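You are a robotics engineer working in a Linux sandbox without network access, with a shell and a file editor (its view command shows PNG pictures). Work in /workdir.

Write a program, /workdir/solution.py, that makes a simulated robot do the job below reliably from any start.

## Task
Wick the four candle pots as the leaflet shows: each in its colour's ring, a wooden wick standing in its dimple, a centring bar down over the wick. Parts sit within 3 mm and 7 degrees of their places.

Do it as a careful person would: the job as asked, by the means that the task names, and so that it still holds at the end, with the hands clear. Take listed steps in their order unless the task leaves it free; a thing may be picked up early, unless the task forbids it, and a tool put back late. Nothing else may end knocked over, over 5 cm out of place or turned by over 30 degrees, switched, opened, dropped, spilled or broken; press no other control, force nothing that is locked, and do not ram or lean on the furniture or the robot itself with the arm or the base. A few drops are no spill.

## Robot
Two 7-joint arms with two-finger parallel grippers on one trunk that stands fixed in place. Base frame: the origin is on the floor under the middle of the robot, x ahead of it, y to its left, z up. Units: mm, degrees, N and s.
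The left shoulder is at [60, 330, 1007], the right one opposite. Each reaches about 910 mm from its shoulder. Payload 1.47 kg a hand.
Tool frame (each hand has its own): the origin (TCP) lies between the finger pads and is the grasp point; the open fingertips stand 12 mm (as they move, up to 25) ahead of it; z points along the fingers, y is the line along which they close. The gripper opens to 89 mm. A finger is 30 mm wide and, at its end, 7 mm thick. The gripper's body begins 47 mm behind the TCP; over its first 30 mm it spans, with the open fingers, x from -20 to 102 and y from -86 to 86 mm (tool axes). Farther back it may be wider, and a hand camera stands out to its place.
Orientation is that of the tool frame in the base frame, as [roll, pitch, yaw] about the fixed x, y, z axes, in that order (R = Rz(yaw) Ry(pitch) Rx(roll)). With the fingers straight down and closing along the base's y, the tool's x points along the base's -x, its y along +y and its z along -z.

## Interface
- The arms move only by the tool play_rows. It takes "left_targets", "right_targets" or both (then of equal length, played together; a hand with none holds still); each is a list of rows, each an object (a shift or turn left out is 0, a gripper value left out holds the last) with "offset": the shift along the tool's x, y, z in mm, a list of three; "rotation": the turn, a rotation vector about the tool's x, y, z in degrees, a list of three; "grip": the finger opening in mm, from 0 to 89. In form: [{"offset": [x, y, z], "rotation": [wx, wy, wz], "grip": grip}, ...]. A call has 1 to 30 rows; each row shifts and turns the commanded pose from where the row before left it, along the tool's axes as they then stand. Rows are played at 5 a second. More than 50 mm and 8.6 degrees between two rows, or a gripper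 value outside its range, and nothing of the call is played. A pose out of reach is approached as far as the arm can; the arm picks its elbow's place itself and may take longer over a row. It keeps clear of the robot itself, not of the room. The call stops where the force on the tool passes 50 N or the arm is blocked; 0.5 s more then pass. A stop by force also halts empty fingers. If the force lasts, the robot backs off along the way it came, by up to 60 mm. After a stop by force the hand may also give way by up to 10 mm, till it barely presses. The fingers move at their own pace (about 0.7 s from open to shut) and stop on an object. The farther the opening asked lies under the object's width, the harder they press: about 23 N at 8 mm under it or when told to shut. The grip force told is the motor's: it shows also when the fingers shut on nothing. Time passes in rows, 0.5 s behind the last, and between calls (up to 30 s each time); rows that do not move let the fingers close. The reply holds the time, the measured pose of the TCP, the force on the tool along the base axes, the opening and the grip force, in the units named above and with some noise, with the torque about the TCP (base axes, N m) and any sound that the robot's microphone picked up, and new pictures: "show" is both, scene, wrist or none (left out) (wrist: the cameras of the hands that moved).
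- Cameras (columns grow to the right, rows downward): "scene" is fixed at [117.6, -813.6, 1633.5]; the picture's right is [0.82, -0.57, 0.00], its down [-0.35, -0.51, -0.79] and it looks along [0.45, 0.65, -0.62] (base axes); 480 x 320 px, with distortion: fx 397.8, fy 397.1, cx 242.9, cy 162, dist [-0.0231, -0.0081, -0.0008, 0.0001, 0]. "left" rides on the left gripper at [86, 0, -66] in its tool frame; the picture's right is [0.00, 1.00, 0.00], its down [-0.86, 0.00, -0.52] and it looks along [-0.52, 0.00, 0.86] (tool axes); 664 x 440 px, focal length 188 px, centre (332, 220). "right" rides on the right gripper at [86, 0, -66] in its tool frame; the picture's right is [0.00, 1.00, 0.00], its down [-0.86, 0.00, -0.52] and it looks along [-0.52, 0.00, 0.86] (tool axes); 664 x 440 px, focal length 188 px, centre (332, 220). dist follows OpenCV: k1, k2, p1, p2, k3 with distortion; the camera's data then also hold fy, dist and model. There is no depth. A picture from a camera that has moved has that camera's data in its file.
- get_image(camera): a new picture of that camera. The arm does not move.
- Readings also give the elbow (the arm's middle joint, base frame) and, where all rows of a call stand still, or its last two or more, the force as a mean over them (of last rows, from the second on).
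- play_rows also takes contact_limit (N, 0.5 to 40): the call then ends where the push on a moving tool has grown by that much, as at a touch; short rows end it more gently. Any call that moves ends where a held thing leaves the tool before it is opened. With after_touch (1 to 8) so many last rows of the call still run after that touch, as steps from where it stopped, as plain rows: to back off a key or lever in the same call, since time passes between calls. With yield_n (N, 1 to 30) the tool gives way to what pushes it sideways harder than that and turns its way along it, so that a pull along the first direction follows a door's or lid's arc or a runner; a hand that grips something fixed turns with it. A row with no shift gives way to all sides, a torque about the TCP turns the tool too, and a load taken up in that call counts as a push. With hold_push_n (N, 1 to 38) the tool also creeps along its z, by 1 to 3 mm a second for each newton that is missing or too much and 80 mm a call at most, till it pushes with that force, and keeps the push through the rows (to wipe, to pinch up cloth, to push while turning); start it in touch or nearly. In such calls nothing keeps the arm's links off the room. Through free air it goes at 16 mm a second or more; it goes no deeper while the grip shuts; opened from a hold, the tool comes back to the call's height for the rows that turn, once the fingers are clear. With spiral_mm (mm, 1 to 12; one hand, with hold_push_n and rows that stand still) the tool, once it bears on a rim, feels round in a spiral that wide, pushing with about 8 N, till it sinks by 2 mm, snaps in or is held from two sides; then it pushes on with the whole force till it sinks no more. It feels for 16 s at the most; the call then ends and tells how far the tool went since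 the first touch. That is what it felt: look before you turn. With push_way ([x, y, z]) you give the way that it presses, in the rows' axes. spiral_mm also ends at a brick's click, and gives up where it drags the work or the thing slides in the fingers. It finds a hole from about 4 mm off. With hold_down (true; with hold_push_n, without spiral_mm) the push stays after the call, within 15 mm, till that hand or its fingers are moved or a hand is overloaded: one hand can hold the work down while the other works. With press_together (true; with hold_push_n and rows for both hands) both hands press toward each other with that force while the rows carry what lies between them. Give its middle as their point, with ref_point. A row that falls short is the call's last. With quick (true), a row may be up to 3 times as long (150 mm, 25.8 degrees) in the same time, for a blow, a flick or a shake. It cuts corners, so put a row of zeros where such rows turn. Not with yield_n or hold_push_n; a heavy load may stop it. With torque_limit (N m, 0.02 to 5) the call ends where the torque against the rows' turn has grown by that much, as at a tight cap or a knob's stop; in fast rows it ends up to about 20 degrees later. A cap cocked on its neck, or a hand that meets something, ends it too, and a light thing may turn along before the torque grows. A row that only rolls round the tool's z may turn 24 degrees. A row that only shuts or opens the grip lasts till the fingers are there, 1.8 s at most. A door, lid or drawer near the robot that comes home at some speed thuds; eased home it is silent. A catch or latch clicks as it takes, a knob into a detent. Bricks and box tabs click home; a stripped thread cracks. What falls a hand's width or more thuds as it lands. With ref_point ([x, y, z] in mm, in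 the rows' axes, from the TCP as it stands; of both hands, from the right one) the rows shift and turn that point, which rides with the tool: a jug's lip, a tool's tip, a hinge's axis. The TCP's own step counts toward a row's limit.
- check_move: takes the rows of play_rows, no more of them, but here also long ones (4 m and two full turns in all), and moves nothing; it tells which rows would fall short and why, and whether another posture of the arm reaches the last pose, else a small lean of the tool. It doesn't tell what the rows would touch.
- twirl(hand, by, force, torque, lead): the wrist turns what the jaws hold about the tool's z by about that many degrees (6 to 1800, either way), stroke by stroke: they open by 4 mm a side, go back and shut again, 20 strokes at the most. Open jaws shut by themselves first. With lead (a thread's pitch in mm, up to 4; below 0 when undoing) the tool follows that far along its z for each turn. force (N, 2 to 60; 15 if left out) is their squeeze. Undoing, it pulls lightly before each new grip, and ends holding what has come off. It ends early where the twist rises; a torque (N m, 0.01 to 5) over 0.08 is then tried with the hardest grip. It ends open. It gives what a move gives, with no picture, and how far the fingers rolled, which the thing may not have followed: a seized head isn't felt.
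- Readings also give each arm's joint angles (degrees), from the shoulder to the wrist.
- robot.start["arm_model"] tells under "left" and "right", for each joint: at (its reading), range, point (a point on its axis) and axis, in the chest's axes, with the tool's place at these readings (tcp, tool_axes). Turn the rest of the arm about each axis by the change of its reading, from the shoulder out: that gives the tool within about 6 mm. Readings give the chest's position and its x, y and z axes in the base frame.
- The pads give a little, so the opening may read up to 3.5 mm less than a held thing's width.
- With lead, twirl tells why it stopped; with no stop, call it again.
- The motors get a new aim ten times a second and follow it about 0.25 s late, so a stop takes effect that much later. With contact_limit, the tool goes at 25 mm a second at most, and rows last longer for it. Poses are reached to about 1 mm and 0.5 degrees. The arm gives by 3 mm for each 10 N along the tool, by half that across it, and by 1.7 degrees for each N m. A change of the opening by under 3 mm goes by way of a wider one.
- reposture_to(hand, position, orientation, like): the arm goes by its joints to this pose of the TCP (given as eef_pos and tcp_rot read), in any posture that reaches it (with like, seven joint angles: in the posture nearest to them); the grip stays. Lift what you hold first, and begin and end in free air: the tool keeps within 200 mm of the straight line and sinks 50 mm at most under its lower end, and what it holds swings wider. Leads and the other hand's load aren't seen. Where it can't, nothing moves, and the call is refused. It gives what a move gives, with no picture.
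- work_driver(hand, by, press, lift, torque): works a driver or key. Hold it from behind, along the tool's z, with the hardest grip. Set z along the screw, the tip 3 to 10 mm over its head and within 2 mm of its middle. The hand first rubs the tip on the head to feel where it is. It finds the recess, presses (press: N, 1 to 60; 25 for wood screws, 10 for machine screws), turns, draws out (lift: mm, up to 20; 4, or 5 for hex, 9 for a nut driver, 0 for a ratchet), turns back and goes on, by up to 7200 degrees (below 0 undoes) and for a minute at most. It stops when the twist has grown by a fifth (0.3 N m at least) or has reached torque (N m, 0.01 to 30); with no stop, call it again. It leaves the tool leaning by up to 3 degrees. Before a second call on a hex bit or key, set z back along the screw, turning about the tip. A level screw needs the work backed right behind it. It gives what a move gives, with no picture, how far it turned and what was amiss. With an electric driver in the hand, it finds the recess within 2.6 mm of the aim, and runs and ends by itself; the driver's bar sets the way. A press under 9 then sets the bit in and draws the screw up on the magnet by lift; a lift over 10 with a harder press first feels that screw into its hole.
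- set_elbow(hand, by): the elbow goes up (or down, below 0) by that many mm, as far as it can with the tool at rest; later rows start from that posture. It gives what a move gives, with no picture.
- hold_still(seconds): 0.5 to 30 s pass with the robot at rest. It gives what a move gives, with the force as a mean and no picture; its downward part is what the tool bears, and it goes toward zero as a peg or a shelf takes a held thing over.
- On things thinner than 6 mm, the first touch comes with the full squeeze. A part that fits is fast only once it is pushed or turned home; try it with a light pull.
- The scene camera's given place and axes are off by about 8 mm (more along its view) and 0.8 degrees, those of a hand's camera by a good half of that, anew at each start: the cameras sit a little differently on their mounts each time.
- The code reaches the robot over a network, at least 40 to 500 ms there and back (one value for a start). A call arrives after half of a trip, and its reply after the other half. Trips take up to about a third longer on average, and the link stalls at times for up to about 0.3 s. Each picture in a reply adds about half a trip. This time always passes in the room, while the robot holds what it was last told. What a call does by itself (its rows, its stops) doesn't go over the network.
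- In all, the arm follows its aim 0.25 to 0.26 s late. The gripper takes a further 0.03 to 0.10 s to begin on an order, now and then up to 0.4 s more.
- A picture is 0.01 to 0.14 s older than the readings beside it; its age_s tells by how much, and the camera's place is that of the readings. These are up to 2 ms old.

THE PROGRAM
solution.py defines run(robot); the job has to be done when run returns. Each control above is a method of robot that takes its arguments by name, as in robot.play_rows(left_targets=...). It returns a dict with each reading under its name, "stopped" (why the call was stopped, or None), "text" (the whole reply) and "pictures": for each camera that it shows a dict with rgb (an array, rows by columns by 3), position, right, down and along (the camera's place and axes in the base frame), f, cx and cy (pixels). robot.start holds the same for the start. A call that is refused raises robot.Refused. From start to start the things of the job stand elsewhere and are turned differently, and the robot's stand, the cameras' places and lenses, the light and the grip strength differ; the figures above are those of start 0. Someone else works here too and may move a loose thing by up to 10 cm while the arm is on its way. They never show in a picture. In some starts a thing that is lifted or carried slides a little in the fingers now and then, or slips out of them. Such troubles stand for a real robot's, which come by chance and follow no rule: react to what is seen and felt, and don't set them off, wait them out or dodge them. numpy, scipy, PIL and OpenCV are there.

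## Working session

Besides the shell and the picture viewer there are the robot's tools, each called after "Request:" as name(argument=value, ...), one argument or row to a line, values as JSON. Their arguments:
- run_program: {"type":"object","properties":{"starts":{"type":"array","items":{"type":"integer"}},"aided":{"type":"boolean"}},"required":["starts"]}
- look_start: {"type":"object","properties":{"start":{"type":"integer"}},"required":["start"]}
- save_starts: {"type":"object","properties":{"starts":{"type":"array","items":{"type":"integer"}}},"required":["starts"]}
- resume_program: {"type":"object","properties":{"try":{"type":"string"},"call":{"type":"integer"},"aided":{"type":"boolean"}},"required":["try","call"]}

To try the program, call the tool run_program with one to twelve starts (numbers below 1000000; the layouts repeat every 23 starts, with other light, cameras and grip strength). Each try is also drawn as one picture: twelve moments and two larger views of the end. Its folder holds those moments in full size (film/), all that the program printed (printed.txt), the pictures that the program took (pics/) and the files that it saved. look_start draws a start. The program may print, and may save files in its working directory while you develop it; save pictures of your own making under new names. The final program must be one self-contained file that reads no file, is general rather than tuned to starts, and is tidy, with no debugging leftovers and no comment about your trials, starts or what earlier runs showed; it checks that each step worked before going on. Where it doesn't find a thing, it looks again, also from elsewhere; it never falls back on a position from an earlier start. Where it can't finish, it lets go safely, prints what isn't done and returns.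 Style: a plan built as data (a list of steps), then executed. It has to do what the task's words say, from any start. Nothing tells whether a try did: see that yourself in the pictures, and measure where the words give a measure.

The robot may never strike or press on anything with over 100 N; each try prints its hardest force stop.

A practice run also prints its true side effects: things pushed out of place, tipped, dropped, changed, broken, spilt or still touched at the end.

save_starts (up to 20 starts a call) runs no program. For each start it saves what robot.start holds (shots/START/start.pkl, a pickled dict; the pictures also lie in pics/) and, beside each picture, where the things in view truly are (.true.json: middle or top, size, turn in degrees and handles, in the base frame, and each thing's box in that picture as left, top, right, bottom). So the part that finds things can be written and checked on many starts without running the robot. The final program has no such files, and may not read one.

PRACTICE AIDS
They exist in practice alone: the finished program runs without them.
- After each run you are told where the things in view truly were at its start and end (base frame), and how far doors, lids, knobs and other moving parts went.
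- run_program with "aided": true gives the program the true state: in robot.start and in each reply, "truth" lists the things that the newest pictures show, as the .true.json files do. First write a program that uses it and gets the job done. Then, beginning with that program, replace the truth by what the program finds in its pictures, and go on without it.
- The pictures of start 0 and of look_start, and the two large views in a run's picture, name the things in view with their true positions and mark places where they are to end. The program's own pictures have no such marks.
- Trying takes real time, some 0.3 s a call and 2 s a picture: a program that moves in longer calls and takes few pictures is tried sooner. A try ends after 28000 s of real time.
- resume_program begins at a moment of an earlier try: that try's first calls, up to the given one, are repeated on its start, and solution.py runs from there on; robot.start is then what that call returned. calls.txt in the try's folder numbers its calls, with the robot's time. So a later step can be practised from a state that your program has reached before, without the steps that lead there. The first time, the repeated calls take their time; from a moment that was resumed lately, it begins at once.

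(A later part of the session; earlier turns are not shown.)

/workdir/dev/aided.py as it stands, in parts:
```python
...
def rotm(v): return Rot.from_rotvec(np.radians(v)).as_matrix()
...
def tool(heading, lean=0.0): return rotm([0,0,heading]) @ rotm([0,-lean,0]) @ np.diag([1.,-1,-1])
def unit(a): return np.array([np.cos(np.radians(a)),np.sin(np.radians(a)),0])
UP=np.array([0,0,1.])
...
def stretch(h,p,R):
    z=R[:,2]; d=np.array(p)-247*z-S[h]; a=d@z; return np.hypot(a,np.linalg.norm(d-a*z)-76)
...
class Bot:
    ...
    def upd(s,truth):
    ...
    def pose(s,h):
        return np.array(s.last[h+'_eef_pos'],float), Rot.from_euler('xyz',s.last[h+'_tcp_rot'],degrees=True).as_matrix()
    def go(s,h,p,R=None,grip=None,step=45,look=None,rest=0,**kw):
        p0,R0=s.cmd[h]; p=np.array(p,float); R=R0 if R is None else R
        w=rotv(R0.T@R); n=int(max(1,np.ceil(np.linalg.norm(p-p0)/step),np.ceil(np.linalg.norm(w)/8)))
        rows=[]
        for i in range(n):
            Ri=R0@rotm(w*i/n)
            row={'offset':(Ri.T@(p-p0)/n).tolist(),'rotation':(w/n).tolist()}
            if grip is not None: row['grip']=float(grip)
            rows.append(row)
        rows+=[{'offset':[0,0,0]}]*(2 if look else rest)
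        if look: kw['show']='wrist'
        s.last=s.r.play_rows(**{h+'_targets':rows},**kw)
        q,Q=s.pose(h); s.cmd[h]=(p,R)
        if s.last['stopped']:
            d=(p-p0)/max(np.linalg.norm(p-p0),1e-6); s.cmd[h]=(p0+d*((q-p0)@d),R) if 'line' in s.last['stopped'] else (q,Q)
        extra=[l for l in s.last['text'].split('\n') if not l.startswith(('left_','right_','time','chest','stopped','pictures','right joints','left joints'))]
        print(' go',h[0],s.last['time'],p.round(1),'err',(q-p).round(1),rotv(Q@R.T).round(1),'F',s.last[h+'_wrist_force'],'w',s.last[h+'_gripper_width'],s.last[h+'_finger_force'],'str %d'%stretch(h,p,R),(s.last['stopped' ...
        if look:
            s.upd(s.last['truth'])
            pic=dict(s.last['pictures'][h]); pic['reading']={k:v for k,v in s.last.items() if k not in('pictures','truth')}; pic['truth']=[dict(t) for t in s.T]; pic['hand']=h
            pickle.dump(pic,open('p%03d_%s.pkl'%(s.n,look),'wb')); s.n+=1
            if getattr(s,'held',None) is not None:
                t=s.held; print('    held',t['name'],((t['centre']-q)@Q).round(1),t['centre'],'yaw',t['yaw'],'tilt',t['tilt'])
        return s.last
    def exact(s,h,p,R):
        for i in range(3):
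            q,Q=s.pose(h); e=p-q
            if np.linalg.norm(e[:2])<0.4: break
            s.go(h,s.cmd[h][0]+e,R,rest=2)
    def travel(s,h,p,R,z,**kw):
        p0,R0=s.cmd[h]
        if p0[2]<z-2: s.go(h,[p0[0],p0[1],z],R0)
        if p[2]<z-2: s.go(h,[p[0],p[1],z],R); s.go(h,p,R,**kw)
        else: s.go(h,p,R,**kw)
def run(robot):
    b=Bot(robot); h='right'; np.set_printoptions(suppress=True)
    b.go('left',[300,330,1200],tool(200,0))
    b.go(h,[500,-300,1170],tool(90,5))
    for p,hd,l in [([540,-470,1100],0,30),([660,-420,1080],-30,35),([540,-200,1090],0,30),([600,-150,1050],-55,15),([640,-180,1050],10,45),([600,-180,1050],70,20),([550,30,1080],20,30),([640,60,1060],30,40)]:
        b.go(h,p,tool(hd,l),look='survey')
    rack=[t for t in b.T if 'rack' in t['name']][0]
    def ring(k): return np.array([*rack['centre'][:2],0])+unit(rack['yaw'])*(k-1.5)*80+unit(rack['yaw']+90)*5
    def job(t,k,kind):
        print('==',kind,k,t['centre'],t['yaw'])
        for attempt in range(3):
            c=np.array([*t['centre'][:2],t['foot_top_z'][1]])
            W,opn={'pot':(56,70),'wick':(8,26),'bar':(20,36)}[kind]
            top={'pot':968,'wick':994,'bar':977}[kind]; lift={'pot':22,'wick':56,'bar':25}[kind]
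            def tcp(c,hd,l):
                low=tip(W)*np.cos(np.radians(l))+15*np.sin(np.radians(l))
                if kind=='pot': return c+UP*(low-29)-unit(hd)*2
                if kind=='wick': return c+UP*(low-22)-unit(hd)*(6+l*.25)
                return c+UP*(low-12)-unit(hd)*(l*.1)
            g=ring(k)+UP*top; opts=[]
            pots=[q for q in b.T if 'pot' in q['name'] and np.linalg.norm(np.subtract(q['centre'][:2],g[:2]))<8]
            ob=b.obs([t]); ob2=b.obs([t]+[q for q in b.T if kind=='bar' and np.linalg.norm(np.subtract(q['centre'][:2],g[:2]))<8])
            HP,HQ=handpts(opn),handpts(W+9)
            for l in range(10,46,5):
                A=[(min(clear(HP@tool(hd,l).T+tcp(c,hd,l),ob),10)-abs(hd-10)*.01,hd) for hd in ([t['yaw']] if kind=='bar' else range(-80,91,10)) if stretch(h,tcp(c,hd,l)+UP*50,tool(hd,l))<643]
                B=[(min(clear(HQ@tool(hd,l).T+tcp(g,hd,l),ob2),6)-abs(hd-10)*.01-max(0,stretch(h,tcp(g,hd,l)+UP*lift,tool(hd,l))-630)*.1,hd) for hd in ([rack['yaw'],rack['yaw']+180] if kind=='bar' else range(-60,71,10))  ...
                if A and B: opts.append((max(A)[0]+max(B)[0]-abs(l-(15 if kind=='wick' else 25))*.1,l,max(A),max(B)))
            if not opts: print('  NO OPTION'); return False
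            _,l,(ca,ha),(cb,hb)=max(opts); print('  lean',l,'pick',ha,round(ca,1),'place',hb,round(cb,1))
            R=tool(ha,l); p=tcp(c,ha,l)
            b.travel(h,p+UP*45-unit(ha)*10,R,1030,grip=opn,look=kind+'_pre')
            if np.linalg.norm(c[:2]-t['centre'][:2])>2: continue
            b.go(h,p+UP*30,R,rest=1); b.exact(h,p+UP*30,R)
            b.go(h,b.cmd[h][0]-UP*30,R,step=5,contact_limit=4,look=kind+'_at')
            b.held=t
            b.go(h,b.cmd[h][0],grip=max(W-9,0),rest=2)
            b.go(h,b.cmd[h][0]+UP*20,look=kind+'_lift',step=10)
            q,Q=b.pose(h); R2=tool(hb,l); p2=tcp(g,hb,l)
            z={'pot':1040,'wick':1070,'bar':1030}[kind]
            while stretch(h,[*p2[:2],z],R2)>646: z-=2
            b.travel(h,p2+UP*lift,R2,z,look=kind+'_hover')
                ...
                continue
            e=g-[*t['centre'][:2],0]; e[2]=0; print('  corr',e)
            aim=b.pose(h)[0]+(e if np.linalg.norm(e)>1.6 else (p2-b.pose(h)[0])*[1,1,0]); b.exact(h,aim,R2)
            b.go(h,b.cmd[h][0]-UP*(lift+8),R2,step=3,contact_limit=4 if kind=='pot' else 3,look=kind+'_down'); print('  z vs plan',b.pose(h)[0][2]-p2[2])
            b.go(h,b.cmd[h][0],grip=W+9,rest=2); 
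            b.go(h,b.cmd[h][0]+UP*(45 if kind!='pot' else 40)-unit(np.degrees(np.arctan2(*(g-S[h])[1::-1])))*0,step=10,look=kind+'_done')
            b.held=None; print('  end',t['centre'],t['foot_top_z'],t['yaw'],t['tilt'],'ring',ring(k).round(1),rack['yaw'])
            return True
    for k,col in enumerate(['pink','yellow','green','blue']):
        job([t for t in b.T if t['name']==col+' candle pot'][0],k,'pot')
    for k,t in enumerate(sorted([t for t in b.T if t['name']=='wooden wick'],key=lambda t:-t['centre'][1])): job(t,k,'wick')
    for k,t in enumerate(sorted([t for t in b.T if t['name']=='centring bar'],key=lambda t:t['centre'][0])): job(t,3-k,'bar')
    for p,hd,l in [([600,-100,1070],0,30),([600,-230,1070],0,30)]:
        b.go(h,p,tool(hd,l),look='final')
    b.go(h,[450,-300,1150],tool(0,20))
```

View /workdir/m.png

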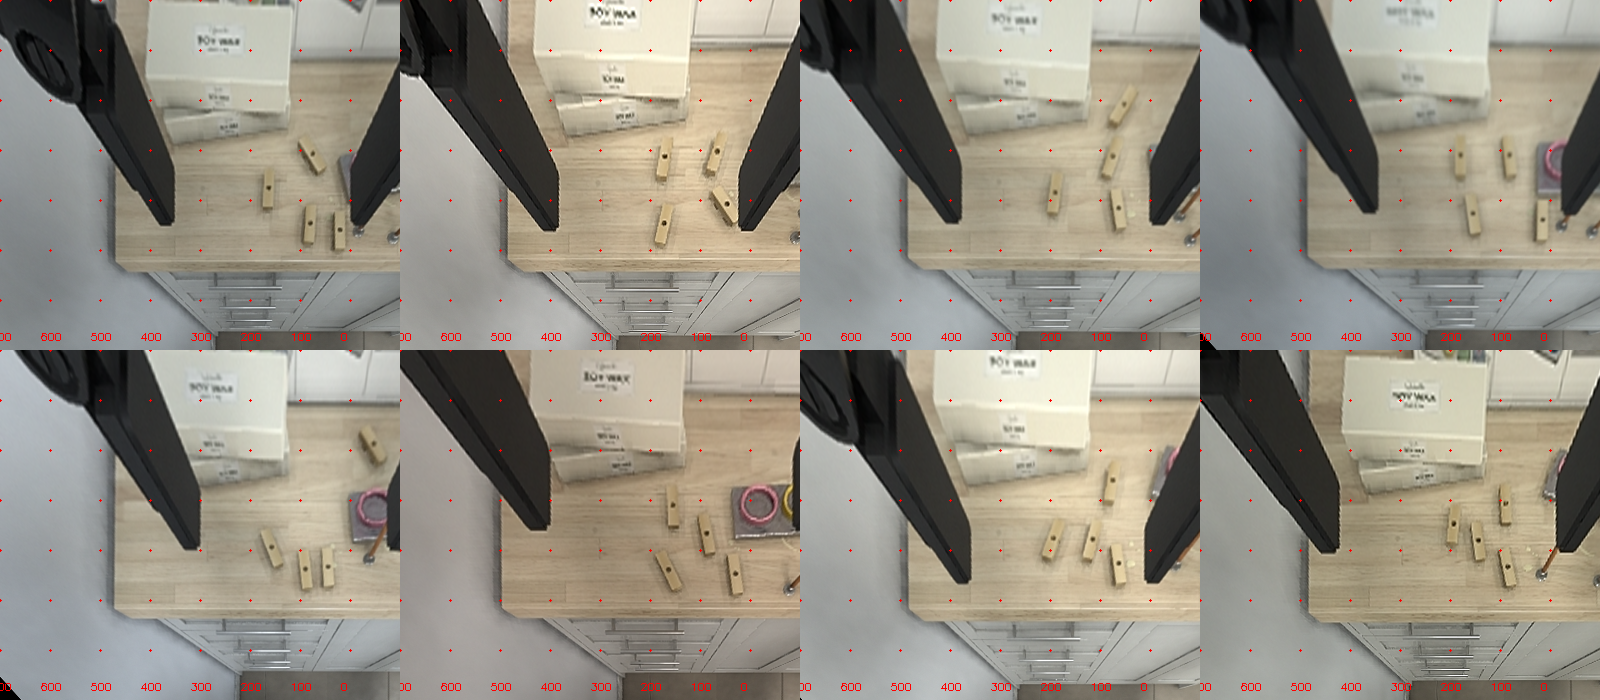

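View /workdir/m2.png

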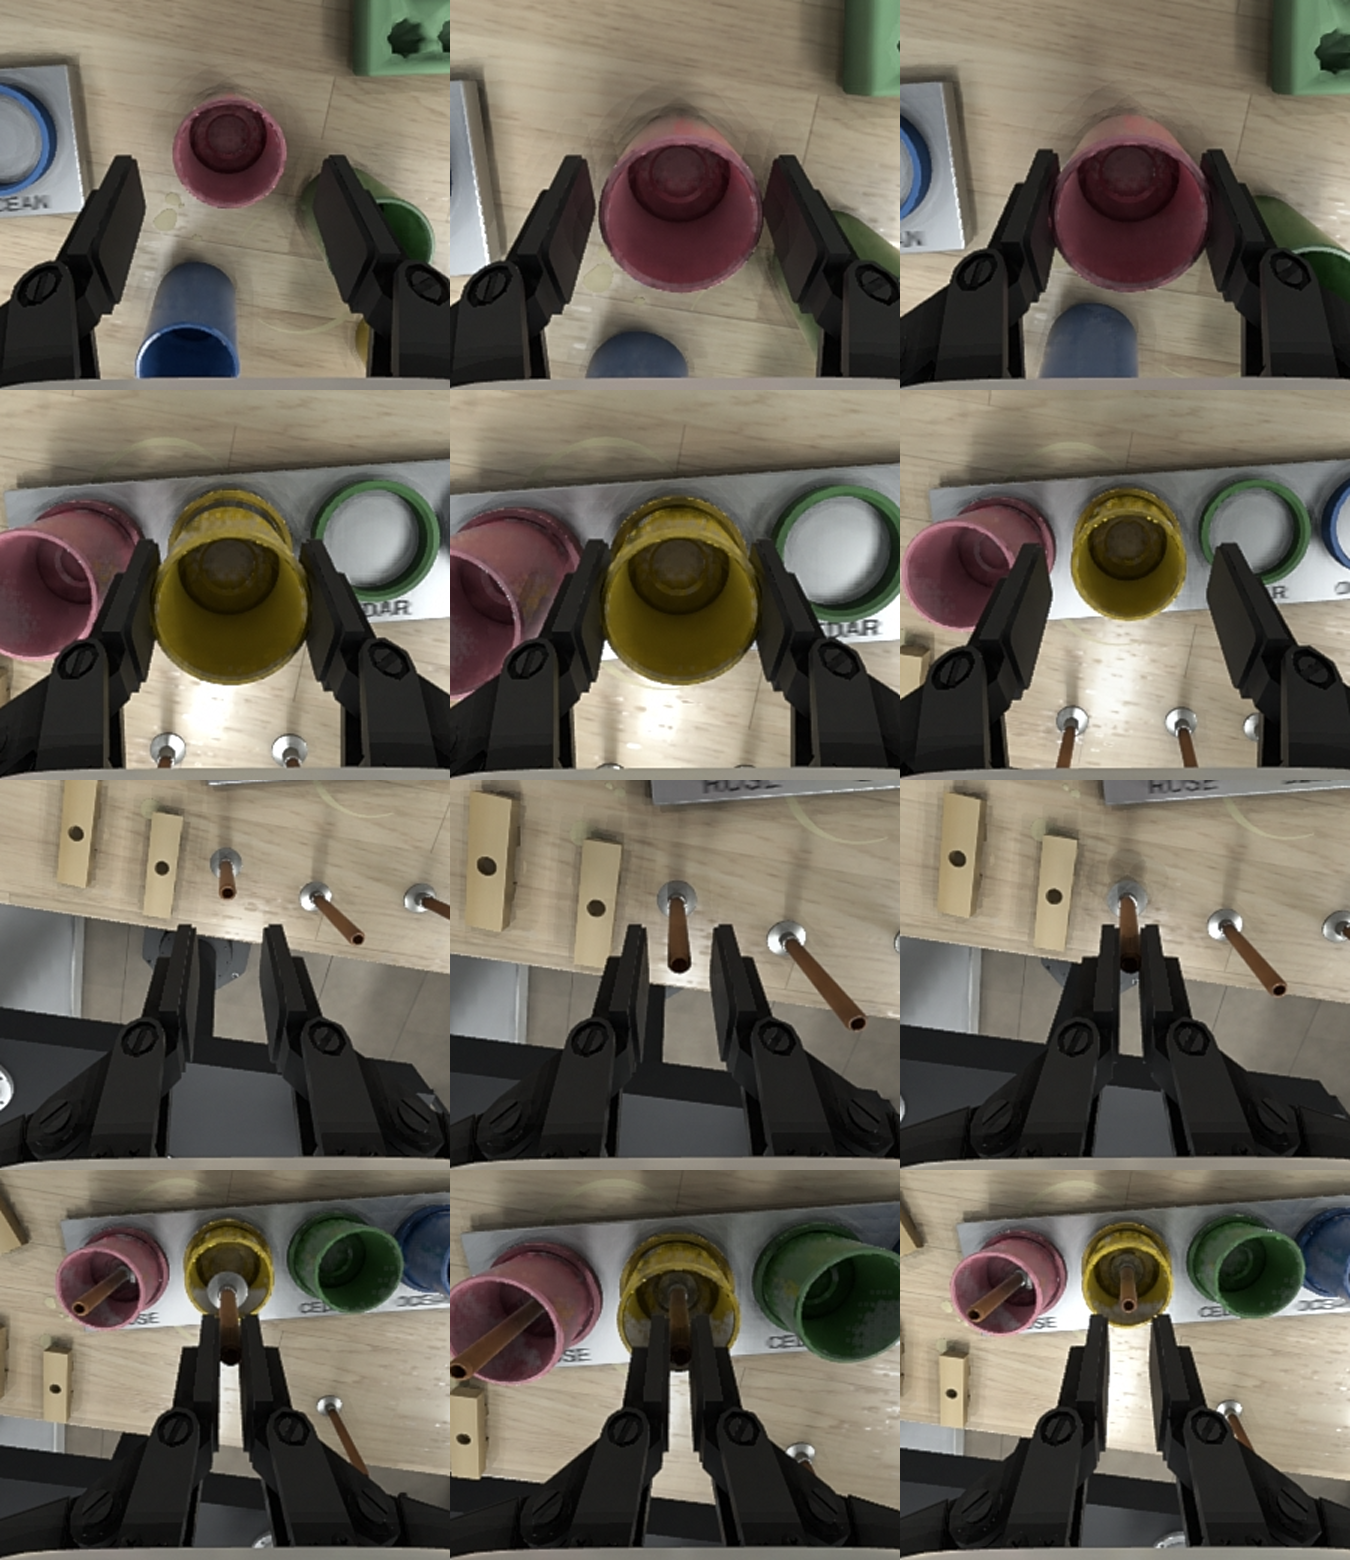

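```bash
cd /workdir; python3 - <<'E'
s=open('dev/aided.py').read()
s=s.replace("p0,R0=s.cmd[h]; p=np.array(p,float); R=R0 if R is None else R\n","p0,R0=s.pose(h); R=s.cmd[h][1] if R is None else R\n        if p is None: p,R=p0,R0\n        p=np.array(p,float)\n")
s=s.replace("        if look:\n            s.upd(s.last['truth'])\n","        s.upd(s.last['truth'])\n        if s.last['stopped'] and 'as much' not in s.last['stopped']: print('  STOP',s.last['stopped'])\n        if look:\n")
s=s.replace("""            if getattr(s,'held',None) is not None:
                t=s.held; print('    held',t['name'],((t['centre']-q)@Q).round(1),t['centre'],'yaw',t['yaw'],'tilt',t['tilt'])
""","""        if getattr(s,'held',None) is not None:
            t=s.held; print('    held',t['name'],((t['centre']-q)@Q).round(1),t['centre'],'yaw',t['yaw'],'tilt',t['tilt'])
""")
s=s.replace("""        for i in range(3):
            q,Q=s.pose(h); e=p-q
            if np.linalg.norm(e[:2])<0.4: break
            s.go(h,s.cmd[h][0]+e,R,rest=2)""","""        for i in range(2):
            q,Q=s.pose(h); e=p-q
            if np.linalg.norm(e[:2])<0.8: break
            s.go(h,p,R,rest=1)""")
s=s.replace("b.go('left',[300,330,1200],tool(200,0))","b.go('left',[230,200,1350],tool(180,0)); print(b.last['left_elbow'],b.last['left_joint angles'])")
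s=s.replace("top={'pot':968,'wick':994,'bar':977}[kind]; lift={'pot':22,'wick':56,'bar':25}[kind]","top={'pot':972,'wick':999,'bar':981}[kind]; lift={'pot':16,'wick':53,'bar':36}[kind]")
s=s.replace("c+UP*(low-12)","c+UP*(low-11.5)")
s=s.replace("""for hd in ([rack['yaw'],rack['yaw']+180] if kind=='bar' else range(-60,71,10)) if stretch(h,tcp(g,hd,l)+UP*lift,tool(hd,l))<644]""","""for hd in range(-60,71,10) if stretch(h,tcp(g,hd,l)+UP*lift,tool(hd,l))<644]
                if kind=='bar': B=[(-abs(ro)*.5,(hd,ro)) for hd in (rack['yaw'],rack['yaw']+180) for ro in range(-8,9,2) if stretch(h,tcp(g,hd,l)+UP*8,rotm(unit(hd)*ro)@tool(hd,l))<642]""")
a=s.index("            b.go(h,p+UP*30,R,rest=1)"); e=s.index("    for k,col in enumerate")
s=s[:a]+"""            b.go(h,p+UP*25,R,rest=1)
            if np.linalg.norm(c[:2]-t['centre'][:2])>2: continue
            b.exact(h,p+UP*25,R)
            b.go(h,b.pose(h)[0]-UP*25,R,step=5,contact_limit=4)
            if np.linalg.norm(c[:2]-t['centre'][:2])>2: continue
            b.held=t
            b.go(h,None,grip=max(W-9,0),rest=1)
            b.go(h,b.pose(h)[0]+UP*20,R,look=kind+'_lift',step=10)
            def lost():
                if b.last[h+'_gripper_width']>W-4 and np.linalg.norm(t['centre']-b.pose(h)[0])<60: return False
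                print('  LOST',b.last['text']); b.held=None; b.go(h,b.pose(h)[0]+UP*30,grip=opn,look='lost')
                for hd in (0,40): b.go(h,[t['centre'][0]-50,t['centre'][1],1050],tool(hd,30),look='lost')
                print('  lies',t); return True
            if lost():
                if t['tilt']>10: return False
                continue
            ro=0
            if kind=='bar': hb,ro=hb
            R3=rotm(unit(hb)*ro)@tool(hb,l); off=(tcp(g,hb,l)-g)@tool(hb,l); p3=g+R3@off
            tw=0
            while stretch(h,g+rotm([0,0,tw])@R3@off+UP*lift,rotm([0,0,tw])@R3)>638 and abs(tw)<60: tw-=5*np.sign(hb-15)
            R2=rotm([0,0,tw])@R3; p2=g+R2@off; print('  roll',ro,'twist',tw)
            z={'pot':1040,'wick':1065,'bar':1038}[kind]
            gone=False
            for q,Q,lk in (([*b.pose(h)[0][:2],z],R,None),([*p2[:2],z],R2,None),(p2+UP*lift,R2,kind+'_hover')):
                b.go(h,q,Q,look=lk)
                if b.last['stopped'] and lost(): gone=True; break
            if gone or lost():
                if t['tilt']>10: return False
                continue
            e=g-[*t['centre'][:2],0]; e[2]=0; print('  corr',e)
            aim=b.pose(h)[0]+(e if np.linalg.norm(e)>1.6 else (p2-b.pose(h)[0])*[1,1,0]); b.exact(h,aim,R2)
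            if kind=='bar':
                b.go(h,b.pose(h)[0]-UP*(lift-8),R2,step=4,contact_limit=3,look='bar_thread')
                if tw: b.go(h,p3+UP*8,R3)
                b.go(h,b.pose(h)[0]-UP*14,R3,step=3,contact_limit=3,look=kind+'_down')
            else: b.go(h,b.pose(h)[0]-UP*(lift+8),R2,step=4,contact_limit=4 if kind=='pot' else 3)
            print('  z vs plan',b.pose(h)[0][2]-p3[2])
            b.go(h,None,grip=W+9,rest=1); b.held=None; t0=t['centre']
            b.go(h,b.pose(h)[0]+UP*14,R3); b.go(h,p2+UP*40,R2,step=15,look=kind+'_done')
            print('  end',t['centre'],t['foot_top_z'],t['yaw'],t['tilt'],'ring',ring(k).round(1),rack['yaw'])
            return True
"""+s[e:]
s=s.replace("b.travel(h,p+UP*45-unit(ha)*10,R,1030,","b.travel(h,p+UP*45-unit(ha)*10,R,1040,")
open('dev/aided.py','w').write(s)
E
cp dev/aided.py solution.py
```

```text
(no output)
```

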